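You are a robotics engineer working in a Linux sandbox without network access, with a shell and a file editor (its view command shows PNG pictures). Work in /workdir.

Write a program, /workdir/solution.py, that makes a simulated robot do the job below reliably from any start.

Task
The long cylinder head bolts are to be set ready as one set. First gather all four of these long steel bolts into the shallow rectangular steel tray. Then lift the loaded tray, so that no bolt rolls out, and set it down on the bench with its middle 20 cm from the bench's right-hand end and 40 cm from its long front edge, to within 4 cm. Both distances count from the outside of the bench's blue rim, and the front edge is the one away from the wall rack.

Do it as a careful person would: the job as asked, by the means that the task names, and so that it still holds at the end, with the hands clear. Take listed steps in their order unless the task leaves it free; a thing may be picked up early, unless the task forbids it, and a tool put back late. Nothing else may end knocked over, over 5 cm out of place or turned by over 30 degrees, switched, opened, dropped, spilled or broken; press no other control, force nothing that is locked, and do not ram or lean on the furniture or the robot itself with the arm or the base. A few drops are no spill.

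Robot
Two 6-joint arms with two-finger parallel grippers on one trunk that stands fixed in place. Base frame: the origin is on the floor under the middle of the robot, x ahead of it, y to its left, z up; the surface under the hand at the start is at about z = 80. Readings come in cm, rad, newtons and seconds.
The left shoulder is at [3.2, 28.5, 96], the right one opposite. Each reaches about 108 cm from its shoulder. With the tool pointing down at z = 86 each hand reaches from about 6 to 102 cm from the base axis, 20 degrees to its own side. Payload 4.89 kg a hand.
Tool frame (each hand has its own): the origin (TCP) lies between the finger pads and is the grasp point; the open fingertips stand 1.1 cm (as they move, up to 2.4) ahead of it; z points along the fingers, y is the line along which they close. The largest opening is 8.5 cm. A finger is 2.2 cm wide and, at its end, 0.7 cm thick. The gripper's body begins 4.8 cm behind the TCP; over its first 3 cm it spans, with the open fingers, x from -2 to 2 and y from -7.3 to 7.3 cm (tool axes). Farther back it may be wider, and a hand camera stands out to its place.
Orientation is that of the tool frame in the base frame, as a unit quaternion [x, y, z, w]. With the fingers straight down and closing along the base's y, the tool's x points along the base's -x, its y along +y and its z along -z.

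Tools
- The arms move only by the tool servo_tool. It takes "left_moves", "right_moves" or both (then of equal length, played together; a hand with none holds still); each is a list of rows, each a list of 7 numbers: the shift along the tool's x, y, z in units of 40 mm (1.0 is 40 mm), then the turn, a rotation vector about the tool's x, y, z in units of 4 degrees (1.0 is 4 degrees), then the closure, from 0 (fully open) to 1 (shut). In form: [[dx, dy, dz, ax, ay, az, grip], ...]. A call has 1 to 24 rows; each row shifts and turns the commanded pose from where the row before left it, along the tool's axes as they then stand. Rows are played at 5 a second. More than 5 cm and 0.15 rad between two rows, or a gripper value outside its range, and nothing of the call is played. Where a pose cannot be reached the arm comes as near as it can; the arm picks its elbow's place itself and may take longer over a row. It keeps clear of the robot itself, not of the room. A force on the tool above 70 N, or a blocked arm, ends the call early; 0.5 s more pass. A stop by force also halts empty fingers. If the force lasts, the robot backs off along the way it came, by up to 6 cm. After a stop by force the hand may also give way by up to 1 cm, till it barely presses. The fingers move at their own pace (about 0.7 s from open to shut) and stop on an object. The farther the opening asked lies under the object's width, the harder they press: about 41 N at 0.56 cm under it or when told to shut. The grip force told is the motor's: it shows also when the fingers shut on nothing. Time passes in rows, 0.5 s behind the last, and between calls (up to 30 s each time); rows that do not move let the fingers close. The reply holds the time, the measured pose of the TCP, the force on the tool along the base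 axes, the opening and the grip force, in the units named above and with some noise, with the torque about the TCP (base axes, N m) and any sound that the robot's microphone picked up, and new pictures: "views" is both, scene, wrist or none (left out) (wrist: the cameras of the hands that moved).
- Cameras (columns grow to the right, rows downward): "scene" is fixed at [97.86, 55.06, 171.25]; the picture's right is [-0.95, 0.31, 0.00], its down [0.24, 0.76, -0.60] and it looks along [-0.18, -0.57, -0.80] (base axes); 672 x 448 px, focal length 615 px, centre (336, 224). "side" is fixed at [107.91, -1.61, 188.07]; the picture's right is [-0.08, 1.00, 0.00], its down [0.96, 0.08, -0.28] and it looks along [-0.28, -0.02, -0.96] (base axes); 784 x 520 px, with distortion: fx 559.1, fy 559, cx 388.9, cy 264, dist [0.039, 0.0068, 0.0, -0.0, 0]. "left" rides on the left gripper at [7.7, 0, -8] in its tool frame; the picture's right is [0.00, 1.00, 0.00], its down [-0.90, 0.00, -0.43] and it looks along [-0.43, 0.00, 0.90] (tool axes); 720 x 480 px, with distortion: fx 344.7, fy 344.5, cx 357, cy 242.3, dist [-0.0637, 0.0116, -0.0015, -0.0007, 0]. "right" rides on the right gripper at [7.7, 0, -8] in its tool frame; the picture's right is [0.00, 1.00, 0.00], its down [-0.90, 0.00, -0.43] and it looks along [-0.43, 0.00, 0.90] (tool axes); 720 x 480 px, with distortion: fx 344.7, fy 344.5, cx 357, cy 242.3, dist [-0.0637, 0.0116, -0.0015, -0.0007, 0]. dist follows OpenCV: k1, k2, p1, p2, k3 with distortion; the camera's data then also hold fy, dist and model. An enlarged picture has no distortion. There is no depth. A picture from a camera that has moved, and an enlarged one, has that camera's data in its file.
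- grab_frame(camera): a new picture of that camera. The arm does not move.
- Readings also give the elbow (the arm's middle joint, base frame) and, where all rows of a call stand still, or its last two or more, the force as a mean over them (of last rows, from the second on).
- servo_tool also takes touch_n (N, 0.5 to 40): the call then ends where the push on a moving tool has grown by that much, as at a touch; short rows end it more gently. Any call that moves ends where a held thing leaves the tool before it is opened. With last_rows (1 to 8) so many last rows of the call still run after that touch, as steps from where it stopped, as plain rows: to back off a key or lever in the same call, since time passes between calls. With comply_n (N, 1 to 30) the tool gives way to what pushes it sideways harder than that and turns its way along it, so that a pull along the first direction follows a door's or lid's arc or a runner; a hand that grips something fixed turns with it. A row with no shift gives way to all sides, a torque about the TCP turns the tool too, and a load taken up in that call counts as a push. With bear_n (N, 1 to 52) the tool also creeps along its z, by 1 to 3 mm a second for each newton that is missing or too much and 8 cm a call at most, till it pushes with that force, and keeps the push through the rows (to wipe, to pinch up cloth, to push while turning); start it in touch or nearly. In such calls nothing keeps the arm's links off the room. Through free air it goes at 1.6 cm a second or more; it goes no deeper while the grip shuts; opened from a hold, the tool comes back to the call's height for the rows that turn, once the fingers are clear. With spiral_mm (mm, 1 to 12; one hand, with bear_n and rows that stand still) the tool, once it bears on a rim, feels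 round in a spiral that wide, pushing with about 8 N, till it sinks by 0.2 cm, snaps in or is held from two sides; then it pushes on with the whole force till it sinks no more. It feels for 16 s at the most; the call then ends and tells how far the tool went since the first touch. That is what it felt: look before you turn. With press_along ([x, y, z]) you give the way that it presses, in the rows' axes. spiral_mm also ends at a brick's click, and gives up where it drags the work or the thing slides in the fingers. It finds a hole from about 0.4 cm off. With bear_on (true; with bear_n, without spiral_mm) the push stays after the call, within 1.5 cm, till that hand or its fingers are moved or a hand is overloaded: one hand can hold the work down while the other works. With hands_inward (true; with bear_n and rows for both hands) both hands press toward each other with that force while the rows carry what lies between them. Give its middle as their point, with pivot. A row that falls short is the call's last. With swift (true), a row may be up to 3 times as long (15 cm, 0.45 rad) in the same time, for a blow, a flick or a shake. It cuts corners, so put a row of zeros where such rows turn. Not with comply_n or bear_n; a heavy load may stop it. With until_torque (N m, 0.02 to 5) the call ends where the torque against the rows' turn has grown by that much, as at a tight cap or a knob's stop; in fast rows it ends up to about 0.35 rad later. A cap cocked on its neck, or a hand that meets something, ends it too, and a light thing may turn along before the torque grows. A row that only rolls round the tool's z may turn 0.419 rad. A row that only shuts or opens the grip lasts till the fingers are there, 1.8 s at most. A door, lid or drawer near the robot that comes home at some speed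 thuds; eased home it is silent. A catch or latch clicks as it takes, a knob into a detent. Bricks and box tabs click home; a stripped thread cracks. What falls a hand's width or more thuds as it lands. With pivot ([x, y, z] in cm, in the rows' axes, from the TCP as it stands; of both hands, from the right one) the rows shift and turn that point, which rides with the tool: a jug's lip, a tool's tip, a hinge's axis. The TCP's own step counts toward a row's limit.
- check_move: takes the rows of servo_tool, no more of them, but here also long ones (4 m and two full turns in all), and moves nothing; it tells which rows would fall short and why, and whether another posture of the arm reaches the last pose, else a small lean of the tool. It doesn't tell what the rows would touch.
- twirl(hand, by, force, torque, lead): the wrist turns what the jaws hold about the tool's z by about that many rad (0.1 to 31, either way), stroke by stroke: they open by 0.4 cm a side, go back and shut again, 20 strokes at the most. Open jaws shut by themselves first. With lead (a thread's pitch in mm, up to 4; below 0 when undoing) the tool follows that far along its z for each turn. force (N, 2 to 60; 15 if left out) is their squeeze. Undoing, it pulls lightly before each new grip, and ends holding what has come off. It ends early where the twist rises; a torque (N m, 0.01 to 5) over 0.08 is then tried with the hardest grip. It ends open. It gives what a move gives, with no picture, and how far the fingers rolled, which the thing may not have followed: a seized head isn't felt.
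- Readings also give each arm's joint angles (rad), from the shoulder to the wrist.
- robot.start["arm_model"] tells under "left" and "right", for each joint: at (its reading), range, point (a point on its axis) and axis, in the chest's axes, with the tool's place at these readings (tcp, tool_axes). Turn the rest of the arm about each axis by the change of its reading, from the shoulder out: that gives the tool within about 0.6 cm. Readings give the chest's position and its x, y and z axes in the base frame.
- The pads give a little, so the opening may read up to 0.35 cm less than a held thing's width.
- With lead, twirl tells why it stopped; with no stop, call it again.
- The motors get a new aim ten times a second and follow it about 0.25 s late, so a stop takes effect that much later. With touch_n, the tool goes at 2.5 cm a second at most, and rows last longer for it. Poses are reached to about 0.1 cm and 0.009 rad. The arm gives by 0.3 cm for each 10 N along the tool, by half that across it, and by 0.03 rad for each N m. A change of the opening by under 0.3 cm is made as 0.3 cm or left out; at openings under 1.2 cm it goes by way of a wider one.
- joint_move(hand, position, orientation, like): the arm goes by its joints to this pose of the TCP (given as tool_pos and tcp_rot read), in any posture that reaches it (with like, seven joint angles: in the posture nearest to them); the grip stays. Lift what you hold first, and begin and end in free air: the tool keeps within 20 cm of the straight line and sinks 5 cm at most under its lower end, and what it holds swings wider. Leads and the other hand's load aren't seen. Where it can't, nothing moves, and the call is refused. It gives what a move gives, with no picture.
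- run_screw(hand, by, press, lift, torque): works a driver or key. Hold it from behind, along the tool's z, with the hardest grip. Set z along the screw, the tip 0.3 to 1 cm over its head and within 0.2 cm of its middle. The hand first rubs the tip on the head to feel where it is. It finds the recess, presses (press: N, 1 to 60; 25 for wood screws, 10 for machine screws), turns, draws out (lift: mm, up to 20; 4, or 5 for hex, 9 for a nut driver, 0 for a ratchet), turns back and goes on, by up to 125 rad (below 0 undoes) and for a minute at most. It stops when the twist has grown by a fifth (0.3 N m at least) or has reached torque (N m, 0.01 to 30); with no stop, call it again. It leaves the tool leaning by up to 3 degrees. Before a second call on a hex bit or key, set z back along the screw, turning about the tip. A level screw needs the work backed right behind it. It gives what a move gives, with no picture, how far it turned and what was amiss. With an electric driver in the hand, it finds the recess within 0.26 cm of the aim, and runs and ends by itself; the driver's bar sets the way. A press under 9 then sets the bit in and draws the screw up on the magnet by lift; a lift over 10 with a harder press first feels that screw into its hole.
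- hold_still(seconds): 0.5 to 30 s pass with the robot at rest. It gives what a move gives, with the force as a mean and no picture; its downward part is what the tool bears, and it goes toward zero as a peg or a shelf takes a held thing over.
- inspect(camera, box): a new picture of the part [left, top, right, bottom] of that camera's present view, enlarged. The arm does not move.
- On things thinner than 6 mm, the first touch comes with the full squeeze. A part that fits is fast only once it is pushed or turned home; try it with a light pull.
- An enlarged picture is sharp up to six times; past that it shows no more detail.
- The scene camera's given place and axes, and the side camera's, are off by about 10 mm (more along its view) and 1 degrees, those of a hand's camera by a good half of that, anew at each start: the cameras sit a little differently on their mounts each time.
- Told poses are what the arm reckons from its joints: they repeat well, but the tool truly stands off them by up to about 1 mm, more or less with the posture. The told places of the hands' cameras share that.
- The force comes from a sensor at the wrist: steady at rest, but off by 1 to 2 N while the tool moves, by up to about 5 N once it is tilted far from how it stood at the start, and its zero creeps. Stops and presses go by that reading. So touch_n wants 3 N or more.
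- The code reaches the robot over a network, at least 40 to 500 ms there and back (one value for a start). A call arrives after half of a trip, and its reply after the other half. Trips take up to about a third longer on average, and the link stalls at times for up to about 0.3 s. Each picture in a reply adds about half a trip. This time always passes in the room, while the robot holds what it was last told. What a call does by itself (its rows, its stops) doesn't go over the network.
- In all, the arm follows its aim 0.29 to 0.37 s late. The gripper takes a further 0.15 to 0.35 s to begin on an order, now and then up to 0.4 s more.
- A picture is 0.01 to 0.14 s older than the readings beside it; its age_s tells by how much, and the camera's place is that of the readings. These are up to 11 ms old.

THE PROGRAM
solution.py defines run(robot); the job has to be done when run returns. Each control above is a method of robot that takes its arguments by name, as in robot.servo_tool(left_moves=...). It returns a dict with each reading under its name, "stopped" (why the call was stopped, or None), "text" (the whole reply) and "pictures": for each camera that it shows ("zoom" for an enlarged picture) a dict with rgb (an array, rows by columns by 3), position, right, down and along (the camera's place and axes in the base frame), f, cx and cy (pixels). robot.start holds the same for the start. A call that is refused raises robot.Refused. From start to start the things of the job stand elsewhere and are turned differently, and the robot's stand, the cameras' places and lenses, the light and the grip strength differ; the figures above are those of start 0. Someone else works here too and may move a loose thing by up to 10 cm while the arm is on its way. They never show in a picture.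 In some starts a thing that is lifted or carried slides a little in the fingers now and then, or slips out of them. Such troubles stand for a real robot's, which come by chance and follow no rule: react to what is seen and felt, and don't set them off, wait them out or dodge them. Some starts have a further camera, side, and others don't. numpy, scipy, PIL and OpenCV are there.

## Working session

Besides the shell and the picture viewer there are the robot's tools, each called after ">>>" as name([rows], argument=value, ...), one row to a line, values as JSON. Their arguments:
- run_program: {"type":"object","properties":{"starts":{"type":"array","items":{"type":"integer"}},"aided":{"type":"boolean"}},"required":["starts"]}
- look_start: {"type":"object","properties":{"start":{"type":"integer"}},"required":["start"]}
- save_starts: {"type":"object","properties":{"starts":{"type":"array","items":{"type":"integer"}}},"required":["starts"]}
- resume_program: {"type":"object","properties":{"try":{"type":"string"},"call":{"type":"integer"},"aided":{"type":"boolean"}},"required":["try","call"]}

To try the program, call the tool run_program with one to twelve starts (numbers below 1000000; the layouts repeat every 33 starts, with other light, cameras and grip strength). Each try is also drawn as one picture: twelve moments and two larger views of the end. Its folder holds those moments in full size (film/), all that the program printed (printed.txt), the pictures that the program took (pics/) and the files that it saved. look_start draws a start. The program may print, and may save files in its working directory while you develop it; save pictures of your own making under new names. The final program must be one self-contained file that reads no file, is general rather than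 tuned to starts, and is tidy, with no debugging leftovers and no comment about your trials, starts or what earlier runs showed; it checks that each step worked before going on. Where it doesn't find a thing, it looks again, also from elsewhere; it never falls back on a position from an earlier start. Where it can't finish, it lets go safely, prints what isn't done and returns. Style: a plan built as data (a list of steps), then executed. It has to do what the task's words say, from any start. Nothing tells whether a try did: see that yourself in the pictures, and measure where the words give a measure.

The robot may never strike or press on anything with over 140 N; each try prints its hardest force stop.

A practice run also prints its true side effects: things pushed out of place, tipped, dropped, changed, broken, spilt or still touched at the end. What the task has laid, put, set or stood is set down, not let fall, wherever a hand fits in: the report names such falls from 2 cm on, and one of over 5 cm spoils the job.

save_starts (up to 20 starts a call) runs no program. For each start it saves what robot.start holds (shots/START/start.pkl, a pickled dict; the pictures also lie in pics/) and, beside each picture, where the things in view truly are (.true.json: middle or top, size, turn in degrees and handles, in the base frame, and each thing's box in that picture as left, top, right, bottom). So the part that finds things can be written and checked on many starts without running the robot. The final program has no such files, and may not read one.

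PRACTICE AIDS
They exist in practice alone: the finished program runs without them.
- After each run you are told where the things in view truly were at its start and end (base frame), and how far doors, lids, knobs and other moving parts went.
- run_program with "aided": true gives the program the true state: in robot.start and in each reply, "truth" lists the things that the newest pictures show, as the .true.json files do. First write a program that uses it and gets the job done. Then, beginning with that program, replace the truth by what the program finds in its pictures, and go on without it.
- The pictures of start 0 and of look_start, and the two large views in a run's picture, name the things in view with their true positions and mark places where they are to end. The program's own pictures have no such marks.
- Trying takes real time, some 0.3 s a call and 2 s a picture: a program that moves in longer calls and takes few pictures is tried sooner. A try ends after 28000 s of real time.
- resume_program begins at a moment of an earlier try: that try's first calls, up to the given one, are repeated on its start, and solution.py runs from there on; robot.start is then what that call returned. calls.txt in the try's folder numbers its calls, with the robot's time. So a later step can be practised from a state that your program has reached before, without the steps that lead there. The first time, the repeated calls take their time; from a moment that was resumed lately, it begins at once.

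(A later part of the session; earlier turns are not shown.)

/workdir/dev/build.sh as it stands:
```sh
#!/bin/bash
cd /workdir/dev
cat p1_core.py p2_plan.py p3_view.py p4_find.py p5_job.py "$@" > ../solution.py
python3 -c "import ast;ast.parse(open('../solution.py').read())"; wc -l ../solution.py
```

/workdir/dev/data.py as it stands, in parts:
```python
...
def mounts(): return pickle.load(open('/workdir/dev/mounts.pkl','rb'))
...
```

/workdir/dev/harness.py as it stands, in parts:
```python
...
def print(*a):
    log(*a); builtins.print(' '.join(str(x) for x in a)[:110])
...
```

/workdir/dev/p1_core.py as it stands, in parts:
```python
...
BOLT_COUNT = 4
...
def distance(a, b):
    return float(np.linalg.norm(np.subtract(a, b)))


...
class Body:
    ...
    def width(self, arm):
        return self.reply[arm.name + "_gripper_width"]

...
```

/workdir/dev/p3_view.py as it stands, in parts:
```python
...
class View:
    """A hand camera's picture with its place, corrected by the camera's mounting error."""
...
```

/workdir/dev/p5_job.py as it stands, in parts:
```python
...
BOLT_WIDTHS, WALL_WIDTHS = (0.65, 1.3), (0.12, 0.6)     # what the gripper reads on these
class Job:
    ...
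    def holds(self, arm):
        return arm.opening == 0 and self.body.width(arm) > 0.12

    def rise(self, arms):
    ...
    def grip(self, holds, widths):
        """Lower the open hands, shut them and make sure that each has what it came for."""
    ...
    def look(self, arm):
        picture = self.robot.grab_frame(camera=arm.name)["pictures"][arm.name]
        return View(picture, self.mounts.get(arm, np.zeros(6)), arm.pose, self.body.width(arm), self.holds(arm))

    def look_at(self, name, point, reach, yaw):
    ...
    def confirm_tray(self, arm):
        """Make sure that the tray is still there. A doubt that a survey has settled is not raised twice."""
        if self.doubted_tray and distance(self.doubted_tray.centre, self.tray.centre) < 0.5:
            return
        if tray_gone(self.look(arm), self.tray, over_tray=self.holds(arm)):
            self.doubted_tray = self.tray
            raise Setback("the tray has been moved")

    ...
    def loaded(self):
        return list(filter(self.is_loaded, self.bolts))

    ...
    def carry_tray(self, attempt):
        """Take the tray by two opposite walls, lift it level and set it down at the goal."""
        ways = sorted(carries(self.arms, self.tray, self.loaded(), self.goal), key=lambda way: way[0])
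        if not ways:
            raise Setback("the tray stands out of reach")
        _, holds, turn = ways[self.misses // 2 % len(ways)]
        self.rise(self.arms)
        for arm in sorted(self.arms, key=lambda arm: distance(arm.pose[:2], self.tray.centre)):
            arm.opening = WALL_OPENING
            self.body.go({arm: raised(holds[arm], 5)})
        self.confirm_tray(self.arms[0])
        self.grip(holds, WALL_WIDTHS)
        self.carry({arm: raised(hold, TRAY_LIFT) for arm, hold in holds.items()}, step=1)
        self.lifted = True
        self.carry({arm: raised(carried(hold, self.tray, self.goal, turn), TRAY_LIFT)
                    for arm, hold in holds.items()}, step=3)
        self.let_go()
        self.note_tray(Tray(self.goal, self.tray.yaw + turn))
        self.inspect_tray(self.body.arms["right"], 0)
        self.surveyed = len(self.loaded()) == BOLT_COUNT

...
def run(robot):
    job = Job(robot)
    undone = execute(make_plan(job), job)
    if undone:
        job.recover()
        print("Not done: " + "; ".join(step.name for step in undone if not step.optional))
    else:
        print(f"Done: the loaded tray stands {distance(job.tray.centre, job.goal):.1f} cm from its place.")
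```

```bash
cd /workdir/dev; cat p2_plan.py
```

```text
# ---------------------------------------------------------------- choosing poses

PITCHES = sorted(range(-45, 36, 5), key=abs)        # further forward, the camera would touch
MOST_ROLL = 35
RELEASE_OPENING = 1.8
WALL_OPENING = 2.2
LANE_LIMIT = 4.2
GRIP_PLACES = (0.4, -0.6, 1.4, -1.6, 2.4, -2.6, 3.4, -3.6)      # from a bolt's middle toward its head

Pick = namedtuple("Pick", "arm pose opening ahead room")        # ahead: how far to the bolt's middle


def headings(yaw):
    """The tool headings that lie along a line of this direction."""
    return [wrap(yaw, 180) + half_turn for half_turn in (0, -180, 180)]


def park_pose(arm):
    y = 30.0 if arm.name == "left" else -45.0
    return np.array([52.0, y, BENCH_Z + 24, 0.0, 0.0, 0.0])


def viewing_pose(arm, point, reach, yaw):
    """The least leaning pose that shows a point mid-picture, clear of the fingers."""
    outward = bearing(point - arm.base[:2]) - yaw
    for lean in range(0, 55, 5):
        forward, sideways = lean * unit(outward)
        pose = np.array([0, 0, 0, yaw, forward - 14, sideways])
        axes = tool_axes(pose)
        camera = [*point, BENCH_Z] - reach * axes @ [-np.sin(0.25), 0, np.cos(0.25)]
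        pose[:3] = camera + axes @ ([0, 0, PINCH] - CAMERA_IN_TOOL)
        if arm.reaches(pose):
            break
    return arm.drawn_in(pose)


def lane_point(arm, tray, offset):
    """The middle of a lane along the tray; positive offsets lie away from the arm."""
    across = unit(tray.yaw + 90)
    return tray.centre + offset * np.sign(across @ (tray.centre - arm.base[:2])) * across


def laying_poses(arm, tray, middle, pitch, ahead):
    """The poses that lay a bolt, whose middle is this far ahead of the fingers, in a lane."""
    for yaw in headings(tray.yaw):
        away = np.sign(unit(yaw + 90) @ (middle - arm.base[:2]))
        for roll in range(0, MOST_ROLL + 1, 5):
            pose = pose_over(middle - ahead * unit(yaw), FLOOR_Z, (yaw, pitch, away * roll), RELEASE_OPENING)
            if arm.reaches(pose, raised(pose, BOLT_LIFT)):
                yield pose
                break


def awkwardness(pick, laying):
    return abs(pick[4]) + 1.5 * abs(laying[5]) + abs(laying[3] - pick[3]) / 4 + abs(pick[3]) / 10


def plan_laying(pick, tray, middle):
    """The easiest pose that lays the bolt of this pick in a lane, or None."""
    poses = laying_poses(pick.arm, tray, middle, pick.pose[4], pick.ahead)
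    return min(poses, key=lambda pose: awkwardness(pick.pose, pose), default=None)


def reaches_lane(arm, tray, offset):
    middle = lane_point(arm, tray, offset)
    return any(True for pitch in (0, 20, -20) for _ in laying_poses(arm, tray, middle, pitch, 0))


def free_lane(arm, tray, others):
    """The middle of the next lane, far ones first, with room for the bolts to come."""
    offsets = list(dropwhile(lambda offset: not reaches_lane(arm, tray, offset),
                             np.arange(LANE_LIMIT, -LANE_LIMIT - 0.01, -0.2)))
    gaps = [gap_to_bolts(bolt_points(Bolt(lane_point(arm, tray, o), tray.yaw)), others) for o in offsets]
    to_come = max(1, BOLT_COUNT - sum(lies_inside(tray, bolt) for bolt in others))
    for spacing in np.arange(2.6, 1.5, -0.2):
        lanes = []
        for offset, gap in zip(offsets, gaps):
            if gap > spacing - 0.01 and (not lanes or lanes[-1] - offset > spacing - 0.01):
                lanes.append(offset)
        if len(lanes) >= to_come:
            return lane_point(arm, tray, lanes[0])
    return lane_point(arm, tray, offsets[np.argmax(gaps)]) if offsets else None


def finger_spots(point, yaw, pitch, opening):
    """Points that cover, from above, the open fingers up to the height of the rim."""
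    reach, lean = opening / 2 + FINGER_THICKNESS, (RIM_Z - BENCH_Z) * np.tan(np.radians(pitch))
    along = np.linspace(-FINGER_HALF_WIDTH - max(lean, 0), FINGER_HALF_WIDTH - min(lean, 0), 3)
    return point + np.array(list(product(along, np.linspace(-reach, reach, 9)))) @ [unit(yaw), unit(yaw + 90)]


def room_to_wall(spots, tray):
    outside = outside_rim(tray, spots)
    return max(outside.min() - 0.05, -outside.max() - 0.8)


def room_to_bolts(spots, bolts):
    return gap_to_bolts(spots, bolts) - 0.7


def bolt_grips(bolt, tray, others, misses):
    """The places and openings at which the fingers fit round a bolt, as (point, opening, room)."""
    grips = []
    for along, opening in product(np.roll(GRIP_PLACES, -(misses % 4)), (4.6, 3.2, 2.2)):
        point = bolt.centre + along * unit(bolt.yaw)
        spots = finger_spots(point, bolt.yaw, 0, opening)
        if room_to_wall(spots, tray) > 0:
            grips.append((point, opening, min(0.4, room_to_wall(spots, tray), room_to_bolts(spots, others))))
    return sorted(grips, key=lambda grip: -grip[2])


def plan_pick(arms, bolt, tray, others=(), misses=0):
    """The most upright grasp of a bolt from which the same hand can lay it in the tray, or None."""
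    lanes = {arm: lane for arm in arms if (lane := free_lane(arm, tray, others)) is not None}
    for point, opening, room in bolt_grips(bolt, tray, others, misses):
        floor = FLOOR_Z if outside_rim(tray, point) < 0 else BENCH_Z
        options = []
        for arm, yaw, pitch in product(lanes, headings(bolt.yaw), (0, 10, -10, 20, -20, 25, -30)):
            pose = pose_over(point, floor, (yaw, pitch, 0), opening)
            if (arm.reaches(pose, at_height(pose, HOVER_Z))
                    and room_to_wall(finger_spots(point, yaw, pitch, opening), tray) > 0):
                pick = Pick(arm, pose, opening, (bolt.centre - point) @ unit(yaw), room)
                laying = plan_laying(pick, tray, lanes[arm])
                if laying is not None:
                    options.append((awkwardness(pose, laying) + 20 * (arm.name == "right"), pick))
        if options:
            return min(options, key=lambda option: option[0])[1]
    return None


def carried(pose, tray, goal, turn):
    """Where a hand that holds the tray ends when the tray is turned and taken to the goal."""
    return np.array([*moved_along(pose[:2], tray, goal, turn), pose[2], pose[3] + turn, *pose[4:]])


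def wall_hold(arm, point, wall_yaw, tray, goal, turn):
    """The most upright hold on a wall that the arm can keep all the way to the goal."""
    for pitch in PITCHES:
        for yaw in headings(wall_yaw):
            pose = pose_over(point, FLOOR_Z, (yaw, pitch, 0), WALL_OPENING)
            end = carried(pose, tray, goal, turn)
            if arm.reaches(pose, end, raised(pose, TRAY_LIFT), raised(end, TRAY_LIFT)):
                return pose
    return None


def carries(arms, tray, loaded, goal):
    """For each pair of holds on opposite walls, the easiest way to carry the tray, as (cost, holds, turn)."""
    for axis, stagger in product((0, 1), (0, -1.25, 1.25, -2.5, 2.5, -3.75, 3.75)):
        leftward = (tray.yaw + 90 * axis) % 180
        if abs(leftward - 90) > 60:
            continue
        to_left_hold = (TRAY_HALF[axis] - WALL_INSET) * unit(leftward) + stagger * unit(leftward - 90)
        points = {arm: tray.centre + SIDE[arm.name] * to_left_hold for arm in arms}
        room = min(room_to_bolts(finger_spots(p, leftward - 90, 0, WALL_OPENING), loaded) for p in points.values())
        options = []
        for turn in (0, -15, 15, -30, 30):
            holds = {arm: wall_hold(arm, p, leftward - 90, tray, goal, turn) for arm, p in points.items()}
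            if all(hold is not None for hold in holds.values()):
                cost = (sum(abs(hold[4]) for hold in holds.values()) + 1.5 * abs(turn)
                        + 4 * abs(stagger) + 30 * axis + 100 * max(0, 0.3 - room))
                options.append((cost, holds, turn))
        if options:
            yield min(options, key=lambda option: option[0])


def plan_nudge(arms, tray, bolt):
    """A sweep of shut fingers, just above the rim, that pushes the end of a bolt which
    leans on it into the tray, as (arm, first pose, last pose), or None."""
    if outside_rim(tray, bolt.centre) >= 0:
        return None
    points = bolt_points(bolt)[2:-2]
    end = points[outside_rim(tray, points).argmax()]
    place = in_tray_axes(tray, end)
    axis = np.argmax(np.abs(place) - TRAY_HALF)
    outward = np.sign(place[axis]) * unit(tray.yaw + 90 * axis)
    sweep = -(abs(place[axis]) - TRAY_HALF[axis] + 4.5) * outward
    for arm, quarter in product(arms, (0, 90)):
        pose = wall_hold(arm, end + 3.5 * outward, bearing(outward) + quarter, tray, tray.centre + sweep, 0)
        if pose is not None:
            first = raised(pose, RIM_Z - FLOOR_Z)
            return arm, first, first + [*sweep, 0, 0, 0, 0]
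    return None


def workable(arms, tray, loose, goal):
    """Whether the hands can get the loose bolts into the tray and carry it off from there."""
    return (any(carries(arms, tray, [], goal))
            and (not loose or any(reaches_lane(arm, tray, 1.5) for arm in arms))
            and all(plan_pick(arms, bolt, tray) or plan_nudge(arms, tray, bolt) for bolt in loose))


def sliding_hold(arms, tray, bolts, spot):
    """The most upright one-handed hold from which the tray slides to a spot, as (arm, pose), or None."""
    options = []
    for axis, way, along in product((0, 1), (1, -1), (0, -3, 3)):
        outward = tray.yaw + 90 * axis
        point = tray.centre + way * (TRAY_HALF[axis] - WALL_INSET) * unit(outward) + along * unit(outward + 90)
        room = room_to_bolts(finger_spots(point, outward + 90, 0, WALL_OPENING), bolts)
        for arm in arms:
            hold = wall_hold(arm, point, outward + 90, tray, spot, 0)
            if hold is not None:
                options.append((abs(hold[4]) + 2 * abs(along) + 100 * max(0, 0.3 - room), arm, hold))
    return min(options, key=lambda option: option[0])[1:] if options else None


def plan_slide(arms, tray, bolts, goal):
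    """The shortest slide that makes the tray workable and sweeps no bolt along, as (arm, hold, spot), or None."""
    staying = [bolt for bolt in bolts if outside_rim(tray, bolt.centre) >= 0]
    riding = [bolt for bolt in bolts if outside_rim(tray, bolt.centre) < 0 and not lies_inside(tray, bolt)]

    def slid(shift):
        return Tray(tray.centre + shift, tray.yaw), staying + [Bolt(b.centre + shift, b.yaw) for b in riding]

    def gaps(shift):
        return np.array([outside_rim(slid(shift)[0], bolt_points(bolt)).min() for bolt in staying])

    toward_robot_first = sorted(map(unit, tray.yaw + np.arange(0, 360, 45)), key=lambda way: way[0])
    for length, way in product((4, 7, 10, 13), toward_robot_first):
        spot = tray.centre + length * way
        if (all(np.all(gaps(part * way) > np.minimum(gaps(0) - 0.2, 1.5)) for part in range(1, length + 1))
                and all(workable(arms, *slid(part * way), goal) for part in (length - 2, length))
                and (hold := sliding_hold(arms, tray, bolts, spot))):
            return *hold, spot
    return None
```

```bash
cd /workdir/dev; cat p3_view.py p4_find.py
```

```text
# ---------------------------------------------------------------- cameras

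class Grid:
    """A square of the level plane, sampled in rows along its yaw and columns across it."""

    def __init__(self, centre, half, cell, yaw=0.0):
        self.centre, self.cell, self.yaw = np.asarray(centre, float), cell, yaw
        self.middle = int(round(half / cell))
        self.size = 2 * self.middle + 1

    def point(self, row, column):
        along, across = ((np.asarray(i, float) - self.middle) * self.cell for i in (row, column))
        return self.centre + along[..., None] * unit(self.yaw) + across[..., None] * unit(self.yaw + 90)

    def points(self):
        return self.point(*np.indices((self.size, self.size)))


class View:
    """A hand camera's picture with its place, corrected by the camera's mounting error."""

    def __init__(self, picture, mount, pose, opening, holding=False):
        self.picture = picture
        self.remount(mount)
        self.clear = np.zeros(picture["rgb"].shape[:2], np.uint8)
        self.clear[3:-3, 3:-3] = 255
        for shape in hand_shapes(opening, holding):
            outline = self.pixels(tcp_of(pose) + np.array(shape) @ tool_axes(pose).T, distorted=False)
            cv2.fillConvexPoly(self.clear, cv2.convexHull(outline.astype(np.int32)), 0)

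    def remount(self, mount):
        told = np.array([self.picture[axis] for axis in ("right", "down", "along")])
        self.position = self.picture["position"] + mount[:3] @ told
        self.axes = Rotation.from_rotvec(mount[3:], degrees=True).as_matrix() @ told

    def rays(self, points):
        return (points - self.position) @ self.axes.T

    def on_bench(self, rays):
        directions = rays @ self.axes
        return self.position[:2] + directions[:, :2] * (BENCH_Z - self.position[2]) / directions[:, 2:]

    def pixels(self, points, distorted=True):
        rays = self.rays(points)
        depth = np.maximum(rays[..., 2], 0.01)
        x, y = rays[..., 0] / depth, rays[..., 1] / depth
        if distorted:
            x, y = np.clip(x, -1.5, 1.5), np.clip(y, -1.5, 1.5)
            k1, k2, p1, p2, k3 = self.picture.get("dist", np.zeros(5))
            r2 = x * x + y * y
            scale = 1 + r2 * (k1 + r2 * (k2 + r2 * k3))
            x, y = (x * scale + 2 * p1 * x * y + p2 * (r2 + 2 * x * x),
                    y * scale + 2 * p2 * x * y + p1 * (r2 + 2 * y * y))
        focal = self.picture["f"]
        return np.stack([self.picture["cx"] + focal * x,
                         self.picture["cy"] + self.picture.get("fy", focal) * y], axis=-1)

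    def shows(self, bolt):
        """Whether nearly all of a bolt is in sight, and not from too low an angle."""
        points = np.insert(bolt_points(bolt), 2, BOLT_Z, axis=1)
        where = self.pixels(points)[None].astype(np.float32)
        height = self.position[2] - BOLT_Z
        aside = abs((bolt.centre - self.position[:2]) @ unit(bolt.yaw + 90))
        in_sight = cv2.remap(self.clear, where, None, cv2.INTER_NEAREST) > 0
        return in_sight.mean() > 0.9 and aside < 0.7 * height

    def from_above(self, grid, z):
        """The picture mapped onto a grid at height z, and which of its cells are in sight."""
        points = np.dstack([grid.points(), np.full((grid.size, grid.size), z)])
        where = self.pixels(points).astype(np.float32)
        pixels_per_cell = self.picture["f"] * grid.cell / (self.position[2] - z)
        rgb = blur(self.picture["rgb"].astype(np.float32), max(0.3, 0.35 * pixels_per_cell))
        return (cv2.remap(rgb, where, None, cv2.INTER_LINEAR, borderMode=cv2.BORDER_REPLICATE),
                cv2.remap(self.clear, where, None, cv2.INTER_NEAREST) > 0)


def hand_shapes(opening, holding):
    """Corner points, in tool axes, of the parts that hide the bench from the hand's camera."""
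    inner, tip = opening / 2 - 0.2, 2.6 - 1.3 * (opening / FULL_OPENING) ** 2
    fingers = [[(x, side * y, z) for x in (-1.3, 1.3) for y in (inner, inner + 1.7) for z in (tip, -3)]
               for side in (-1, 1)]
    links = [[(x, side * y, z) for x in (-2, 2)
              for y, z in ((inner, tip - 4), (inner + 3, tip - 4), (inner - 1, -5.5), (8, -5.5))]
             for side in (-1, 1)]
    bolt = [[(x, y, z) for x in (-9, 9) for y in (-0.9, 0.9) for z in (1.3, 2.4)]]
    return fingers + links + (bolt if holding else [])


def blur(image, sigma):
    return cv2.GaussianBlur(image, (0, 0), sigma)


def log_brightness(rgb):
    return np.log(rgb.mean(axis=2) + 12)


def redness(rgb):
    return np.log((rgb[..., 0] + 12) / (rgb[..., 1] + 12))


def blue_cells(rgb):
    red, green, blue = np.moveaxis(blur(rgb, 1.0), 2, 0)
    return (blue > 1.4 * red + 10) & (blue > 1.05 * green)


def peak_offset(before, peak, after):
    """Where between its neighbours a sampled peak really lies."""
    return float(np.clip(0.5 * (before - after) / min(before - 2 * peak + after, -1e-9), -0.5, 0.5))


def bench_pattern(view, grid):
    """The fine pattern of the bench's top, and where the bare top is in sight."""
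    rgb, in_sight = view.from_above(grid, BENCH_Z)
    detail = blur(log_brightness(rgb), 1.0) - blur(log_brightness(rgb), 4.0)
    tint = blur(redness(rgb), 3.0)
    return detail / np.sqrt(blur(detail ** 2, 8.0) + 1e-5), in_sight & (tint > 0.6 * np.median(tint[in_sight]))


def matching_spots(first, second, grid, search):
    """Pairs of places at which two maps show the same patch of the bench's pattern."""
    seen = first[1] & second[1]
    half, wide, pairs = 22, 22 + search, []
    for row, column in product(range(wide, grid.size - wide, 24), repeat=2):
        around = np.s_[row - wide:row + wide + 1, column - wide:column + wide + 1]
        if seen[around].mean() < 0.95:
            continue
        patch = first[0][row - half:row + half + 1, column - half:column + half + 1]
        likeness = cv2.matchTemplate(second[0][around], patch, cv2.TM_CCOEFF_NORMED)
        i, j = np.unravel_index(likeness.argmax(), likeness.shape)
        if likeness[i, j] > 0.5 and 0 < i < 2 * search and 0 < j < 2 * search:
            moved = (row + i - search + peak_offset(*likeness[i - 1:i + 2, j]),
                     column + j - search + peak_offset(*likeness[i, j - 1:j + 2]))
            pairs.append([[*grid.point(row, column), BENCH_Z], [*grid.point(*moved), BENCH_Z]])
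    return np.reshape(pairs, (-1, 2, 3))


def calibrate(views):
    """The camera's mounting error that makes the views agree on the bench, or None."""
    grid = Grid(np.mean([view.position[:2] for view in views], axis=0), 32, 0.1)
    mount, matches = np.zeros(6), []

    def misfits(guess):
        for view in views:
            view.remount(guess)
        return np.concatenate([a.on_bench(rays_a) - b.on_bench(rays_b) for a, rays_a, b, rays_b in matches])

    rounds = [([pair], 8) for pair in zip(views, views[1:])] + [(list(combinations(views, 2)), 5)]
    for pairs, search in rounds:
        maps = {view: bench_pattern(view, grid) for view in set().union(*pairs)}
        for a, b in pairs:
            spots = matching_spots(maps[a], maps[b], grid, search)
            matches.append((a, a.rays(spots[:, 0]), b, b.rays(spots[:, 1])))
        for scale in (0.3, 0.07):
            mount = least_squares(lambda guess: np.append(misfits(guess), 0.15 * guess), mount,
                                  loss="cauchy", f_scale=scale).x
        errors = np.linalg.norm(misfits(mount), axis=1)
    return mount if np.count_nonzero(errors < 0.2) > max(100, 0.7 * len(errors)) else None


# ---------------------------------------------------------------- finding things

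LEAST_RIM_EVIDENCE = 0.25


class LineMap:
    """How strongly straight edges of each direction show in a view, seen from above."""

    def __init__(self, view, centre, half, cell, z, sharpness):
        self.grid = Grid(centre, half, cell)
        rgb, in_sight = view.from_above(self.grid, z)
        by_blue_rim = cv2.dilate(blue_cells(rgb).astype(np.uint8), np.ones((15, 15))) > 0
        self.in_sight = cv2.erode((in_sight & ~by_blue_rim).astype(np.float32), np.ones((3, 3)))
        self.brightness = log_brightness(rgb)
        xx = yy = xy = 0.0
        for channel in (self.brightness, 2 * redness(rgb)):
            gx, gy = np.gradient(blur(channel, sharpness / cell) - blur(channel, 0.5 / cell), cell)
            xx, yy, xy = xx + gx * gx, yy + gy * gy, xy + gx * gy
        strength = xx + yy + 0.35 ** 2
        self.doubled = np.dstack([(xx - yy) / strength, 2 * xy / strength]).astype(np.float32)

    def turned(self, yaw):
        """A grid along the yaw and, on it: the evidence for lines along it (negative for
        lines across it), what is in sight, and the brightness."""
        grid = Grid(self.grid.centre, self.grid.middle * self.grid.cell, self.grid.cell, yaw)
        turn = cv2.getRotationMatrix2D((grid.middle, grid.middle), -yaw, 1.0)
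        lines = self.doubled @ -unit(2 * yaw).astype(np.float32) * self.in_sight
        return grid, *(cv2.warpAffine(image, turn, lines.shape)
                       for image in (lines, self.in_sight, self.brightness))


def strip_mean(image, cell, length, width, along=0.0, across=0.0):
    """For each cell, the image's mean over a strip that lies at this offset from the cell."""
    size = [2 * int(extent / cell / 2) + 1 for extent in (width, length)]
    shift = np.array([[1, 0, -across / cell], [0, 1, -along / cell]])
    return cv2.warpAffine(cv2.blur(image, size, borderType=cv2.BORDER_CONSTANT), shift, image.shape)


def best_rim(line_map, yaws, reach):
    """The best-fitting rim, and for each of its sides the evidence and the part in sight."""
    best, cell = (-np.inf, None, None), line_map.grid.cell
    length, width = 2 * TRAY_HALF - 2.5
    for yaw in yaws:
        grid, lines, in_sight, _ = line_map.turned(yaw)
        score, sides = 0.0, []
        for sign, size, outward in ((1, (length, 0), (0, 1)), (1, (length, 0), (0, -1)),
                                    (-1, (0, width), (1, 0)), (-1, (0, width), (-1, 0))):
            rim, beyond = ((TRAY_HALF + offset) * outward for offset in (-0.15, 0.35))
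            seen = strip_mean(in_sight, cell, *size, *rim)
            edge, outside = (sign * strip_mean(lines, cell, *size, *at) / (seen + 0.05) for at in (rim, beyond))
            score = score + (edge - 0.4 * np.maximum(outside, 0) - 0.2) * np.minimum(1, 2.5 * seen)
            sides.append((edge, seen))
        near = slice(grid.middle - int(reach / cell), grid.middle + int(reach / cell) + 1)
        window = score[near, near]
        spot = tuple(np.add(np.unravel_index(window.argmax(), window.shape), near.start))
        if score[spot] > best[0]:
            best = score[spot], Tray(grid.point(*spot), yaw), np.array([[e[spot], s[spot]] for e, s in sides])
    return best[1:]


def rim_profile(rgb, in_sight, cell):
    """For a strip along one wall, how much each column looks like the top of the rim:
    a thin bright line, with grey steel on its inside and the reddish bench on its outside."""
    bright, tint = (cv2.blur(image, (1, int(2.0 / cell))) for image in (log_brightness(rgb), redness(rgb)))
    ridge = blur(bright, 0.05 / cell) - blur(bright, 0.13 / cell)
    step = np.gradient(blur(tint, 0.1 / cell), cell, axis=1)
    edge = np.abs(np.gradient(blur(bright, 0.06 / cell), cell, axis=1))
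    evidence = np.tanh(ridge / 0.15) + 0.6 * np.tanh(step / 0.25) + 0.5 * np.tanh(edge / 3)
    seen = cv2.erode(in_sight.astype(np.float32), np.ones((9, 9)))
    return (evidence * seen).sum(axis=0) / (seen.sum(axis=0) + 2.0 / cell)


def fit_rim(view, tray, reach=1.3, cell=0.05):
    """The tray's exact place, fitted to the bright line of its rim."""
    best, border = (-np.inf, None), 8
    margin = int(reach / cell) + border
    for yaw in tray.yaw + np.arange(-3, 3.1, 0.75):
        grid = Grid(tray.centre, TRAY_HALF[0] + reach + 0.5, cell, yaw)
        maps = view.from_above(grid, RIM_Z)
        score, centre = 0.0, tray.centre
        for axis in (0, 1):
            rim = grid.middle + round((TRAY_HALF[axis] - 0.05) / cell)
            extent = grid.middle + round((TRAY_HALF[1 - axis] - 1.2) / cell)
            wall = np.s_[grid.size - extent:extent, rim - margin:rim + margin + 1]
            profile = 0.0
            for way in (1, -1):
                strips = (np.ascontiguousarray(np.swapaxes(m, 0, 1 - axis)[:, ::way][wall]) for m in maps)
                profile = profile + rim_profile(*strips, cell)[border:-border][::way]
            score += profile.max()
            centre = centre + (profile.argmax() - len(profile) // 2) * cell * unit(yaw + 90 * axis)
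        if score > best[0]:
            best = score, Tray(centre, yaw)
    return best[1]


def rim_near(view, tray):
    """The best rim close to an expected one, with the evidence for each side that is in sight."""
    line_map = LineMap(view, tray.centre, 14, 0.08, RIM_Z, 0.06)
    tray, sides = best_rim(line_map, tray.yaw + np.arange(-4, 4.1, 1.0), 0.8)
    return tray, sides[sides[:, 1] > 0.3, 0]


def find_tray(view, around, reach):
    """The tray, searched for in any direction round a point, or None."""
    line_map = LineMap(view, around, 13 + reach, 0.2, RIM_Z, 0.12)
    tray, evidence = rim_near(view, best_rim(line_map, range(0, 180, 3), reach)[0])
    return fit_rim(view, tray) if len(evidence) >= 3 and evidence.min() > LEAST_RIM_EVIDENCE else None


def tint_steps(view, tray):
    """For each wall in sight, how much redder it is outside (the bench) than inside (steel)."""
    grid = Grid(tray.centre, 13, 0.15, tray.yaw)
    rgb, in_sight = view.from_above(grid, RIM_Z)
    tint, places = redness(rgb), in_tray_axes(tray, grid.points())
    for axis, way in product((0, 1), (1, -1)):
        beside = in_sight & (np.abs(places[..., 1 - axis]) < TRAY_HALF[1 - axis] - 1.2)
        outer, inner = (tint[beside & (np.abs(way * places[..., axis] - TRAY_HALF[axis] - offset) < 0.6)]
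                        for offset in (1, -1))
        if min(len(outer), len(inner)) > 200:
            yield np.median(outer) - np.median(inner)


def tray_gone(view, tray, over_tray):
    """Whether a close view, from over the tray or from one of its walls, misses it at its place."""
    if rim_near(view, tray)[1].min(initial=1.0) < LEAST_RIM_EVIDENCE:
        return True
    if over_tray:
        found = find_tray(view, tray.centre, 11)
        return found is not None and distance(found.centre, tray.centre) > 1.5
    return any(step < 0.03 for step in tint_steps(view, tray))


# The look of a bolt from above, as strips: what shows there, its weight, and the strip's
# length, width and place along the bolt, counted from the middle toward the head.
BOLT_LOOK = [("lines", 1.0, 7.2, 1.2, 1.4), ("ridge", 0.5, 7.2, 0, 1.4),            # bright shank
             ("lines", 0.5, 3.6, 1.2, -4.5), ("rod", 0.25, 3.6, 0, -4.5),           # thread
             ("lines", -0.6, 1.2, 1.2, 5.9), ("ridge", 0.3, 1.2, 0, 5.9),           # head
             ("lines", -0.3, 2.0, 1.2, 7.9), ("ridge", -0.25, 2.0, 0, 8.1),         # nothing beyond it
             ("lines", -0.4, 2.0, 1.2, -7.7), ("ridge", -0.1, 2.0, 0, -7.9)]
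CLEAR_SCORE, FAINT_SCORE = 1.5, 1.15    # a faint likeness counts only where a bolt is expected


def bolt_candidates(line_map, yaw, least_score):
    """The places that look like a bolt along this line, as (score, bolt)."""
    grid, lines, in_sight, brightness = line_map.turned(yaw)

    def contrast(width, flank):
        sides = [strip_mean(brightness, grid.cell, 1.0, width, 0, way * flank) for way in (0, -1, 1)]
        return np.tanh((sides[0] - (sides[1] + sides[2]) / 2) / 0.25) * in_sight

    ridge = contrast(0.3, 0.5)
    shows = {"lines": lines, "ridge": ridge, "rod": np.maximum(ridge, -contrast(0.8, 1.1))}
    for way in (1, -1):
        score = sum(weight * strip_mean(shows[what], grid.cell, length, width, way * along)
                    for what, weight, length, width, along in BOLT_LOOK)
        peaks = (score > least_score) & (score == cv2.dilate(score, np.ones((31, 7))))
        for row, column in zip(*np.nonzero(peaks)):
            yield score[row, column], Bolt(grid.point(row, column), wrap(yaw + 90 - 90 * way))


def part_of_wall(view, tray, bolt):
    """Whether what looks like a bolt runs along a wall's foot or along its top."""
    points = bolt_points(bolt)
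    nearer = (RIM_Z - BOLT_Z) / (view.position[2] - BOLT_Z)
    at_foot = outside_rim(tray, points)
    at_top = outside_rim(tray, points + nearer * (view.position[:2] - points))
    return np.mean((np.abs(at_foot + 0.5) < 0.9) | (np.abs(at_top + 0.1) < 0.45)) > 0.6


def overlap(bolt, other):
    """The part of a bolt's length that is too close to another for them to be two."""
    gaps = np.linalg.norm(bolt_points(bolt)[:, None] - bolt_points(other), axis=-1)
    return np.mean(gaps.min(axis=1) < 1.3)


def find_bolts(view, around, reach, tray, least_score):
    """The bolts that a view shows round a point, the clearest first."""
    line_map = LineMap(view, around, reach + 9, 0.125, BOLT_Z, 0.08)
    candidates = [found for yaw in np.arange(0, 180, 2.5)
                  for found in bolt_candidates(line_map, yaw, least_score)]
    bolts = []
    for _, bolt in sorted(candidates, key=lambda found: -found[0]):
        if (distance(bolt.centre, around) < reach and view.shows(bolt)
                and not part_of_wall(view, tray, bolt) and all(overlap(bolt, b) < 0.5 for b in bolts)):
            bolts.append(bolt)
    return bolts[:BOLT_COUNT]


def find_goal(view):
    """The tray's goal, measured from the outside of the bench's blue rim, or None."""
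    grid = Grid(view.position[:2], 40, 0.15)
    rgb, in_sight = view.from_above(grid, BENCH_Z)
    blue = blue_cells(rgb) & in_sight
    outlines = [grid.points()[blue & ~np.roll(blue, 1, axis) & np.roll(in_sight, 4, axis)] for axis in (0, 1)]

    def edge(axis, yaw):
        """The length and the place of the longest straight piece of an outline."""
        places = np.sort(outlines[axis] @ unit(yaw + 90 * axis))
        counts = np.searchsorted(places, places + 0.35) - np.arange(len(places))
        return counts.max() * grid.cell, np.median(places[counts.argmax():][:counts.max()])

    if not all(len(outline) for outline in outlines):
        return None
    yaws = np.arange(-15, 15.1, 0.25)
    lengths = np.array([edge(0, yaw)[0] + edge(1, yaw)[0] for yaw in yaws])
    yaw = np.median(yaws[lengths > 0.97 * lengths.max()])
    (front_length, front), (end_length, end) = edge(0, yaw), edge(1, yaw)
    if front_length < 15 or end_length < 8:
        return None
    return (front + FROM_FRONT) * unit(yaw) + (end + FROM_END) * unit(yaw + 90)
```

```bash
cd /workdir/dev; cat harness.py extra.py; cat summ.py; ls /workdir; cat inject4.py
```

```text
# ======================= development harness (not part of the final program)
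import pickle, time as _time, builtins, traceback
_LOG = open('log.txt', 'w')
_S = dict(k=0, job=None, act='')
def log(*a):
    job = _S['job']; t = job.body.reply.get('time_s', 0) if job else 0
    _LOG.write(f'{t:6.1f} ' + ' '.join(str(x) for x in a) + '\n'); _LOG.flush()
def print(*a):
    log(*a); builtins.print(' '.join(str(x) for x in a)[:110])
np.set_printoptions(precision=2, suppress=True, linewidth=200)
def _fmt(job):
    t = job.tray
    return (f'tray {t.centre} {t.yaw:.1f} ' if t else 'no tray ') + ' '.join(f'({b.centre[0]:.1f},{b.centre[1]:.1f},{b.yaw:.0f}{"i" if t and lies_inside(t,b) else ""})' for b in job.bolts) + f' stowed {job.stowed}'
_look = Job.look
def _look2(self, arm):
    v = _look(self, arm); _S['k'] += 1
    import sys
    tag = sys._getframe(1).f_code.co_name
    if tag == 'look_at': tag = sys._getframe(2).f_code.co_name
    pickle.dump(dict(tag=tag, arm=arm.name, pic=v.picture, pose=arm.pose, width=self.body.width(arm), holding=self.holds(arm), mount=self.mounts.get(arm, np.zeros(6)),
                     tray=tuple(self.tray) if self.tray else None, bolts=[tuple(b) for b in self.bolts]), open(f'v{_S["k"]:03d}_{tag}.pkl', 'wb'))
    log('  look', _S['k'], tag, arm.name, arm.pose)
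    return v
Job.look = _look2
_move = Body.move
def _move2(self, targets, *a, **k):
    r = _move(self, targets, *a, **k)
    if r or k.get('touch_n'): log('  move', [(arm.name, (arm.pose - t)[:3], self.width(arm)) for arm, t in targets.items()], (r or '')[:90])
    return r
Body.move = _move2
def _wrap(name):
    f = getattr(Job, name)
    def g(self, *a):
        _S['job'] = self; log(name, *[x for x in a if isinstance(x, int)]); c = _time.process_time()
        try: return f(self, *a)
        finally:
            if name == 'calibrate_cameras': log('   ->', {arm.name: m for arm, m in self.mounts.items()}, round(_time.process_time() - c, 1))
            elif name == 'measure_goal': log('   ->', self.goal)
            else: log('   ->', _fmt(self), 'cpu', round(_time.process_time() - c, 1))
    setattr(Job, name, g)
for _n in 'calibrate_cameras measure_goal survey slide_tray straighten_bolt load_bolt carry_tray clear_hands'.split(): _wrap(_n)

_grip = Job.grip
def gripped(self, holds, widths):
    _grip(self, holds, widths)
    if len(holds) == 2:
        for arm in holds: self.look(arm)
Job.grip = gripped
import pickle, json, glob, os, numpy as np, cv2
for i in range(23):
    s=pickle.load(open(f'shots/{i}/start.pkl','rb'))
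    print(i, 'L',s['left_tool_pos'],s['left_tcp_rot'],'R',s['right_tool_pos'],s['right_tcp_rot'],'chest',s['chest position'], list(s['pictures']))
    print('   scene',s['pictures']['scene']['position'],s['pictures']['scene']['along'], s['pictures']['scene']['f'], s['pictures']['scene']['rgb'].shape, 'hand f', s['pictures']['left']['f'], s['pictures']['left']['rgb'].shape)
    seen={}
    for f in glob.glob(f'shots/{i}/pics/*.true.json'):
        for t in json.load(open(f))['things']:
            seen[(t['name'],tuple(t.get('centre',t.get('top'))))]=t
    for k,t in sorted(seen.items()):
        print('     ',k,t['size'],t['yaw'],t.get('tilt'))
dev
pics
runs
shots
solution.py
start0

# ---- bolts laid badly on purpose (development only)
_I = dict(n=0)
_lay = Job.lay_down
def _lay2(self, pick):
    _I['n'] += 1
    if _I['n'] == 1: _I['rng'] = np.random.default_rng(int(self.robot.start['pictures']['scene']['rgb'].sum()))
    rng = _I['rng']
    if _I['n'] not in (1, 3): return _lay(self, pick)
    arm, tray = pick.arm, self.tray
    for _ in range(300):
        ax = int(rng.random() < .7); o = unit(tray.yaw + 90 * ax + 180 * rng.integers(2))
        off = rng.uniform(-2.2, -.9)
        b = Bolt(tray.centre + o * (TRAY_HALF[ax] + off) + rng.uniform(-2, 2) * unit(bearing(o) + 90), bearing(o) + 90 + rng.choice([-1, 1]) * rng.uniform(28, 60))
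        if lies_inside(tray, b) or gap_to_bolts(bolt_points(b), self.bolts) < 1.8: continue
        yaw = min(headings(b.yaw), key=lambda y: abs(y - pick.pose[3]))
        over = np.array([*(b.centre - pick.ahead * unit(yaw)), pick.pose[2] + BOLT_LIFT, yaw, pick.pose[4], 0])
        if arm.reaches(over, raised(over, -2)): break
    else: return _lay(self, pick)
    log('INJECT bad lay', b, 'off', off)
    self.carry({arm: over}, step=3); self.body.move({arm: raised(over, -1.2)}, step=1, touch_n=5)
    self.body.set_opening([arm], RELEASE_OPENING); self.stowed += 1
Job.lay_down = _lay2
```

```bash
cd /workdir/dev; cp p5_job.py bak/p5_job_016.py
python3 - <<'E'
s=open('p5_job.py').read()
s=s.replace('''        return arm.opening == 0 and self.body.width(arm) > 0.12
''','''        return arm.opening == 0 and self.body.width(arm) > WALL_WIDTHS[0]

    def holds_bolt(self, arm):
        return arm.opening == 0 and self.body.width(arm) > BOLT_WIDTHS[0]
''')
s=s.replace('''        return View(picture, self.mounts.get(arm, np.zeros(6)), arm.pose, self.body.width(arm), self.holds(arm))
''','''        mount = self.mounts.get(arm, np.zeros(6))
        return View(picture, mount, arm.pose, self.body.width(arm), self.holds_bolt(arm))
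''')
s=s.replace("over_tray=self.holds(arm))","over_tray=self.holds_bolt(arm))")
s=s.replace('''        self.confirm_tray(self.arms[0])
        self.grip(holds, WALL_WIDTHS)
''','''        upright = min(self.arms, key=lambda arm: (abs(holds[arm][4]), arm.name == "left"))
        self.confirm_tray(upright)
        self.grip(holds, WALL_WIDTHS)
        self.confirm_tray(upright)
''')
s=s.replace('''        print(f"Done: the loaded tray stands {distance(job.tray.centre, job.goal):.1f} cm from its place.")''',
'''        print(f"Done: the tray stands {distance(job.tray.centre, job.goal):.1f} cm from its place, "
              f"and {len(job.loaded())} of the {BOLT_COUNT} bolts show in it.")''')
open('p5_job.py','w').write(s)
E
diff bak/p5_job_016.py p5_job.py; ./build.sh harness.py; ls /workdir/runs | tail -3; ls /workdir/runs/$(ls /workdir/runs | tail -1) | head -30
```

```text
35c35,38
<         return arm.opening == 0 and self.body.width(arm) > 0.12
---
>         return arm.opening == 0 and self.body.width(arm) > WALL_WIDTHS[0]
> 
>     def holds_bolt(self, arm):
>         return arm.opening == 0 and self.body.width(arm) > BOLT_WIDTHS[0]
92c95,96
<         return View(picture, self.mounts.get(arm, np.zeros(6)), arm.pose, self.body.width(arm), self.holds(arm))
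---
>         mount = self.mounts.get(arm, np.zeros(6))
>         return View(picture, mount, arm.pose, self.body.width(arm), self.holds_bolt(arm))
142c146
<         if tray_gone(self.look(arm), self.tray, over_tray=self.holds(arm)):
---
>         if tray_gone(self.look(arm), self.tray, over_tray=self.holds_bolt(arm)):
336c340,341
<         self.confirm_tray(self.arms[0])
---
>         upright = min(self.arms, key=lambda arm: (abs(holds[arm][4]), arm.name == "left"))
>         self.confirm_tray(upright)
337a343
>         self.confirm_tray(upright)
407c413,414
<         print(f"Done: the loaded tray stands {distance(job.tray.centre, job.goal):.1f} cm from its place.")
---
>         print(f"Done: the tray stands {distance(job.tray.centre, job.goal):.1f} cm from its place, "
>               f"and {len(job.loaded())} of the {BOLT_COUNT} bolts show in it.")
1309 ../solution.py
016_start32
016_start41
016_start46
calls.txt
film
film.png
log.txt
pics
printed.txt
solution.py
v001_calibrate_cameras.pkl
v002_calibrate_cameras.pkl
v003_calibrate_cameras.pkl
v004_calibrate_cameras.pkl
v005_calibrate_cameras.pkl
v006_calibrate_cameras.pkl
v007_calibrate_cameras.pkl
v008_calibrate_cameras.pkl
v009_calibrate_cameras.pkl
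v010_calibrate_cameras.pkl
v011_measure_goal.pkl
v012_survey.pkl
v013_look_closely.pkl
v014_confirm_tray.pkl
v015_inspect_tray.pkl
v016_look_closely.pkl
v017_confirm_tray.pkl
v018_inspect_tray.pkl
v019_look_closely.pkl
v020_confirm_tray.pkl
v021_inspect_tray.pkl
v022_look_closely.pkl
v023_confirm_tray.pkl
```

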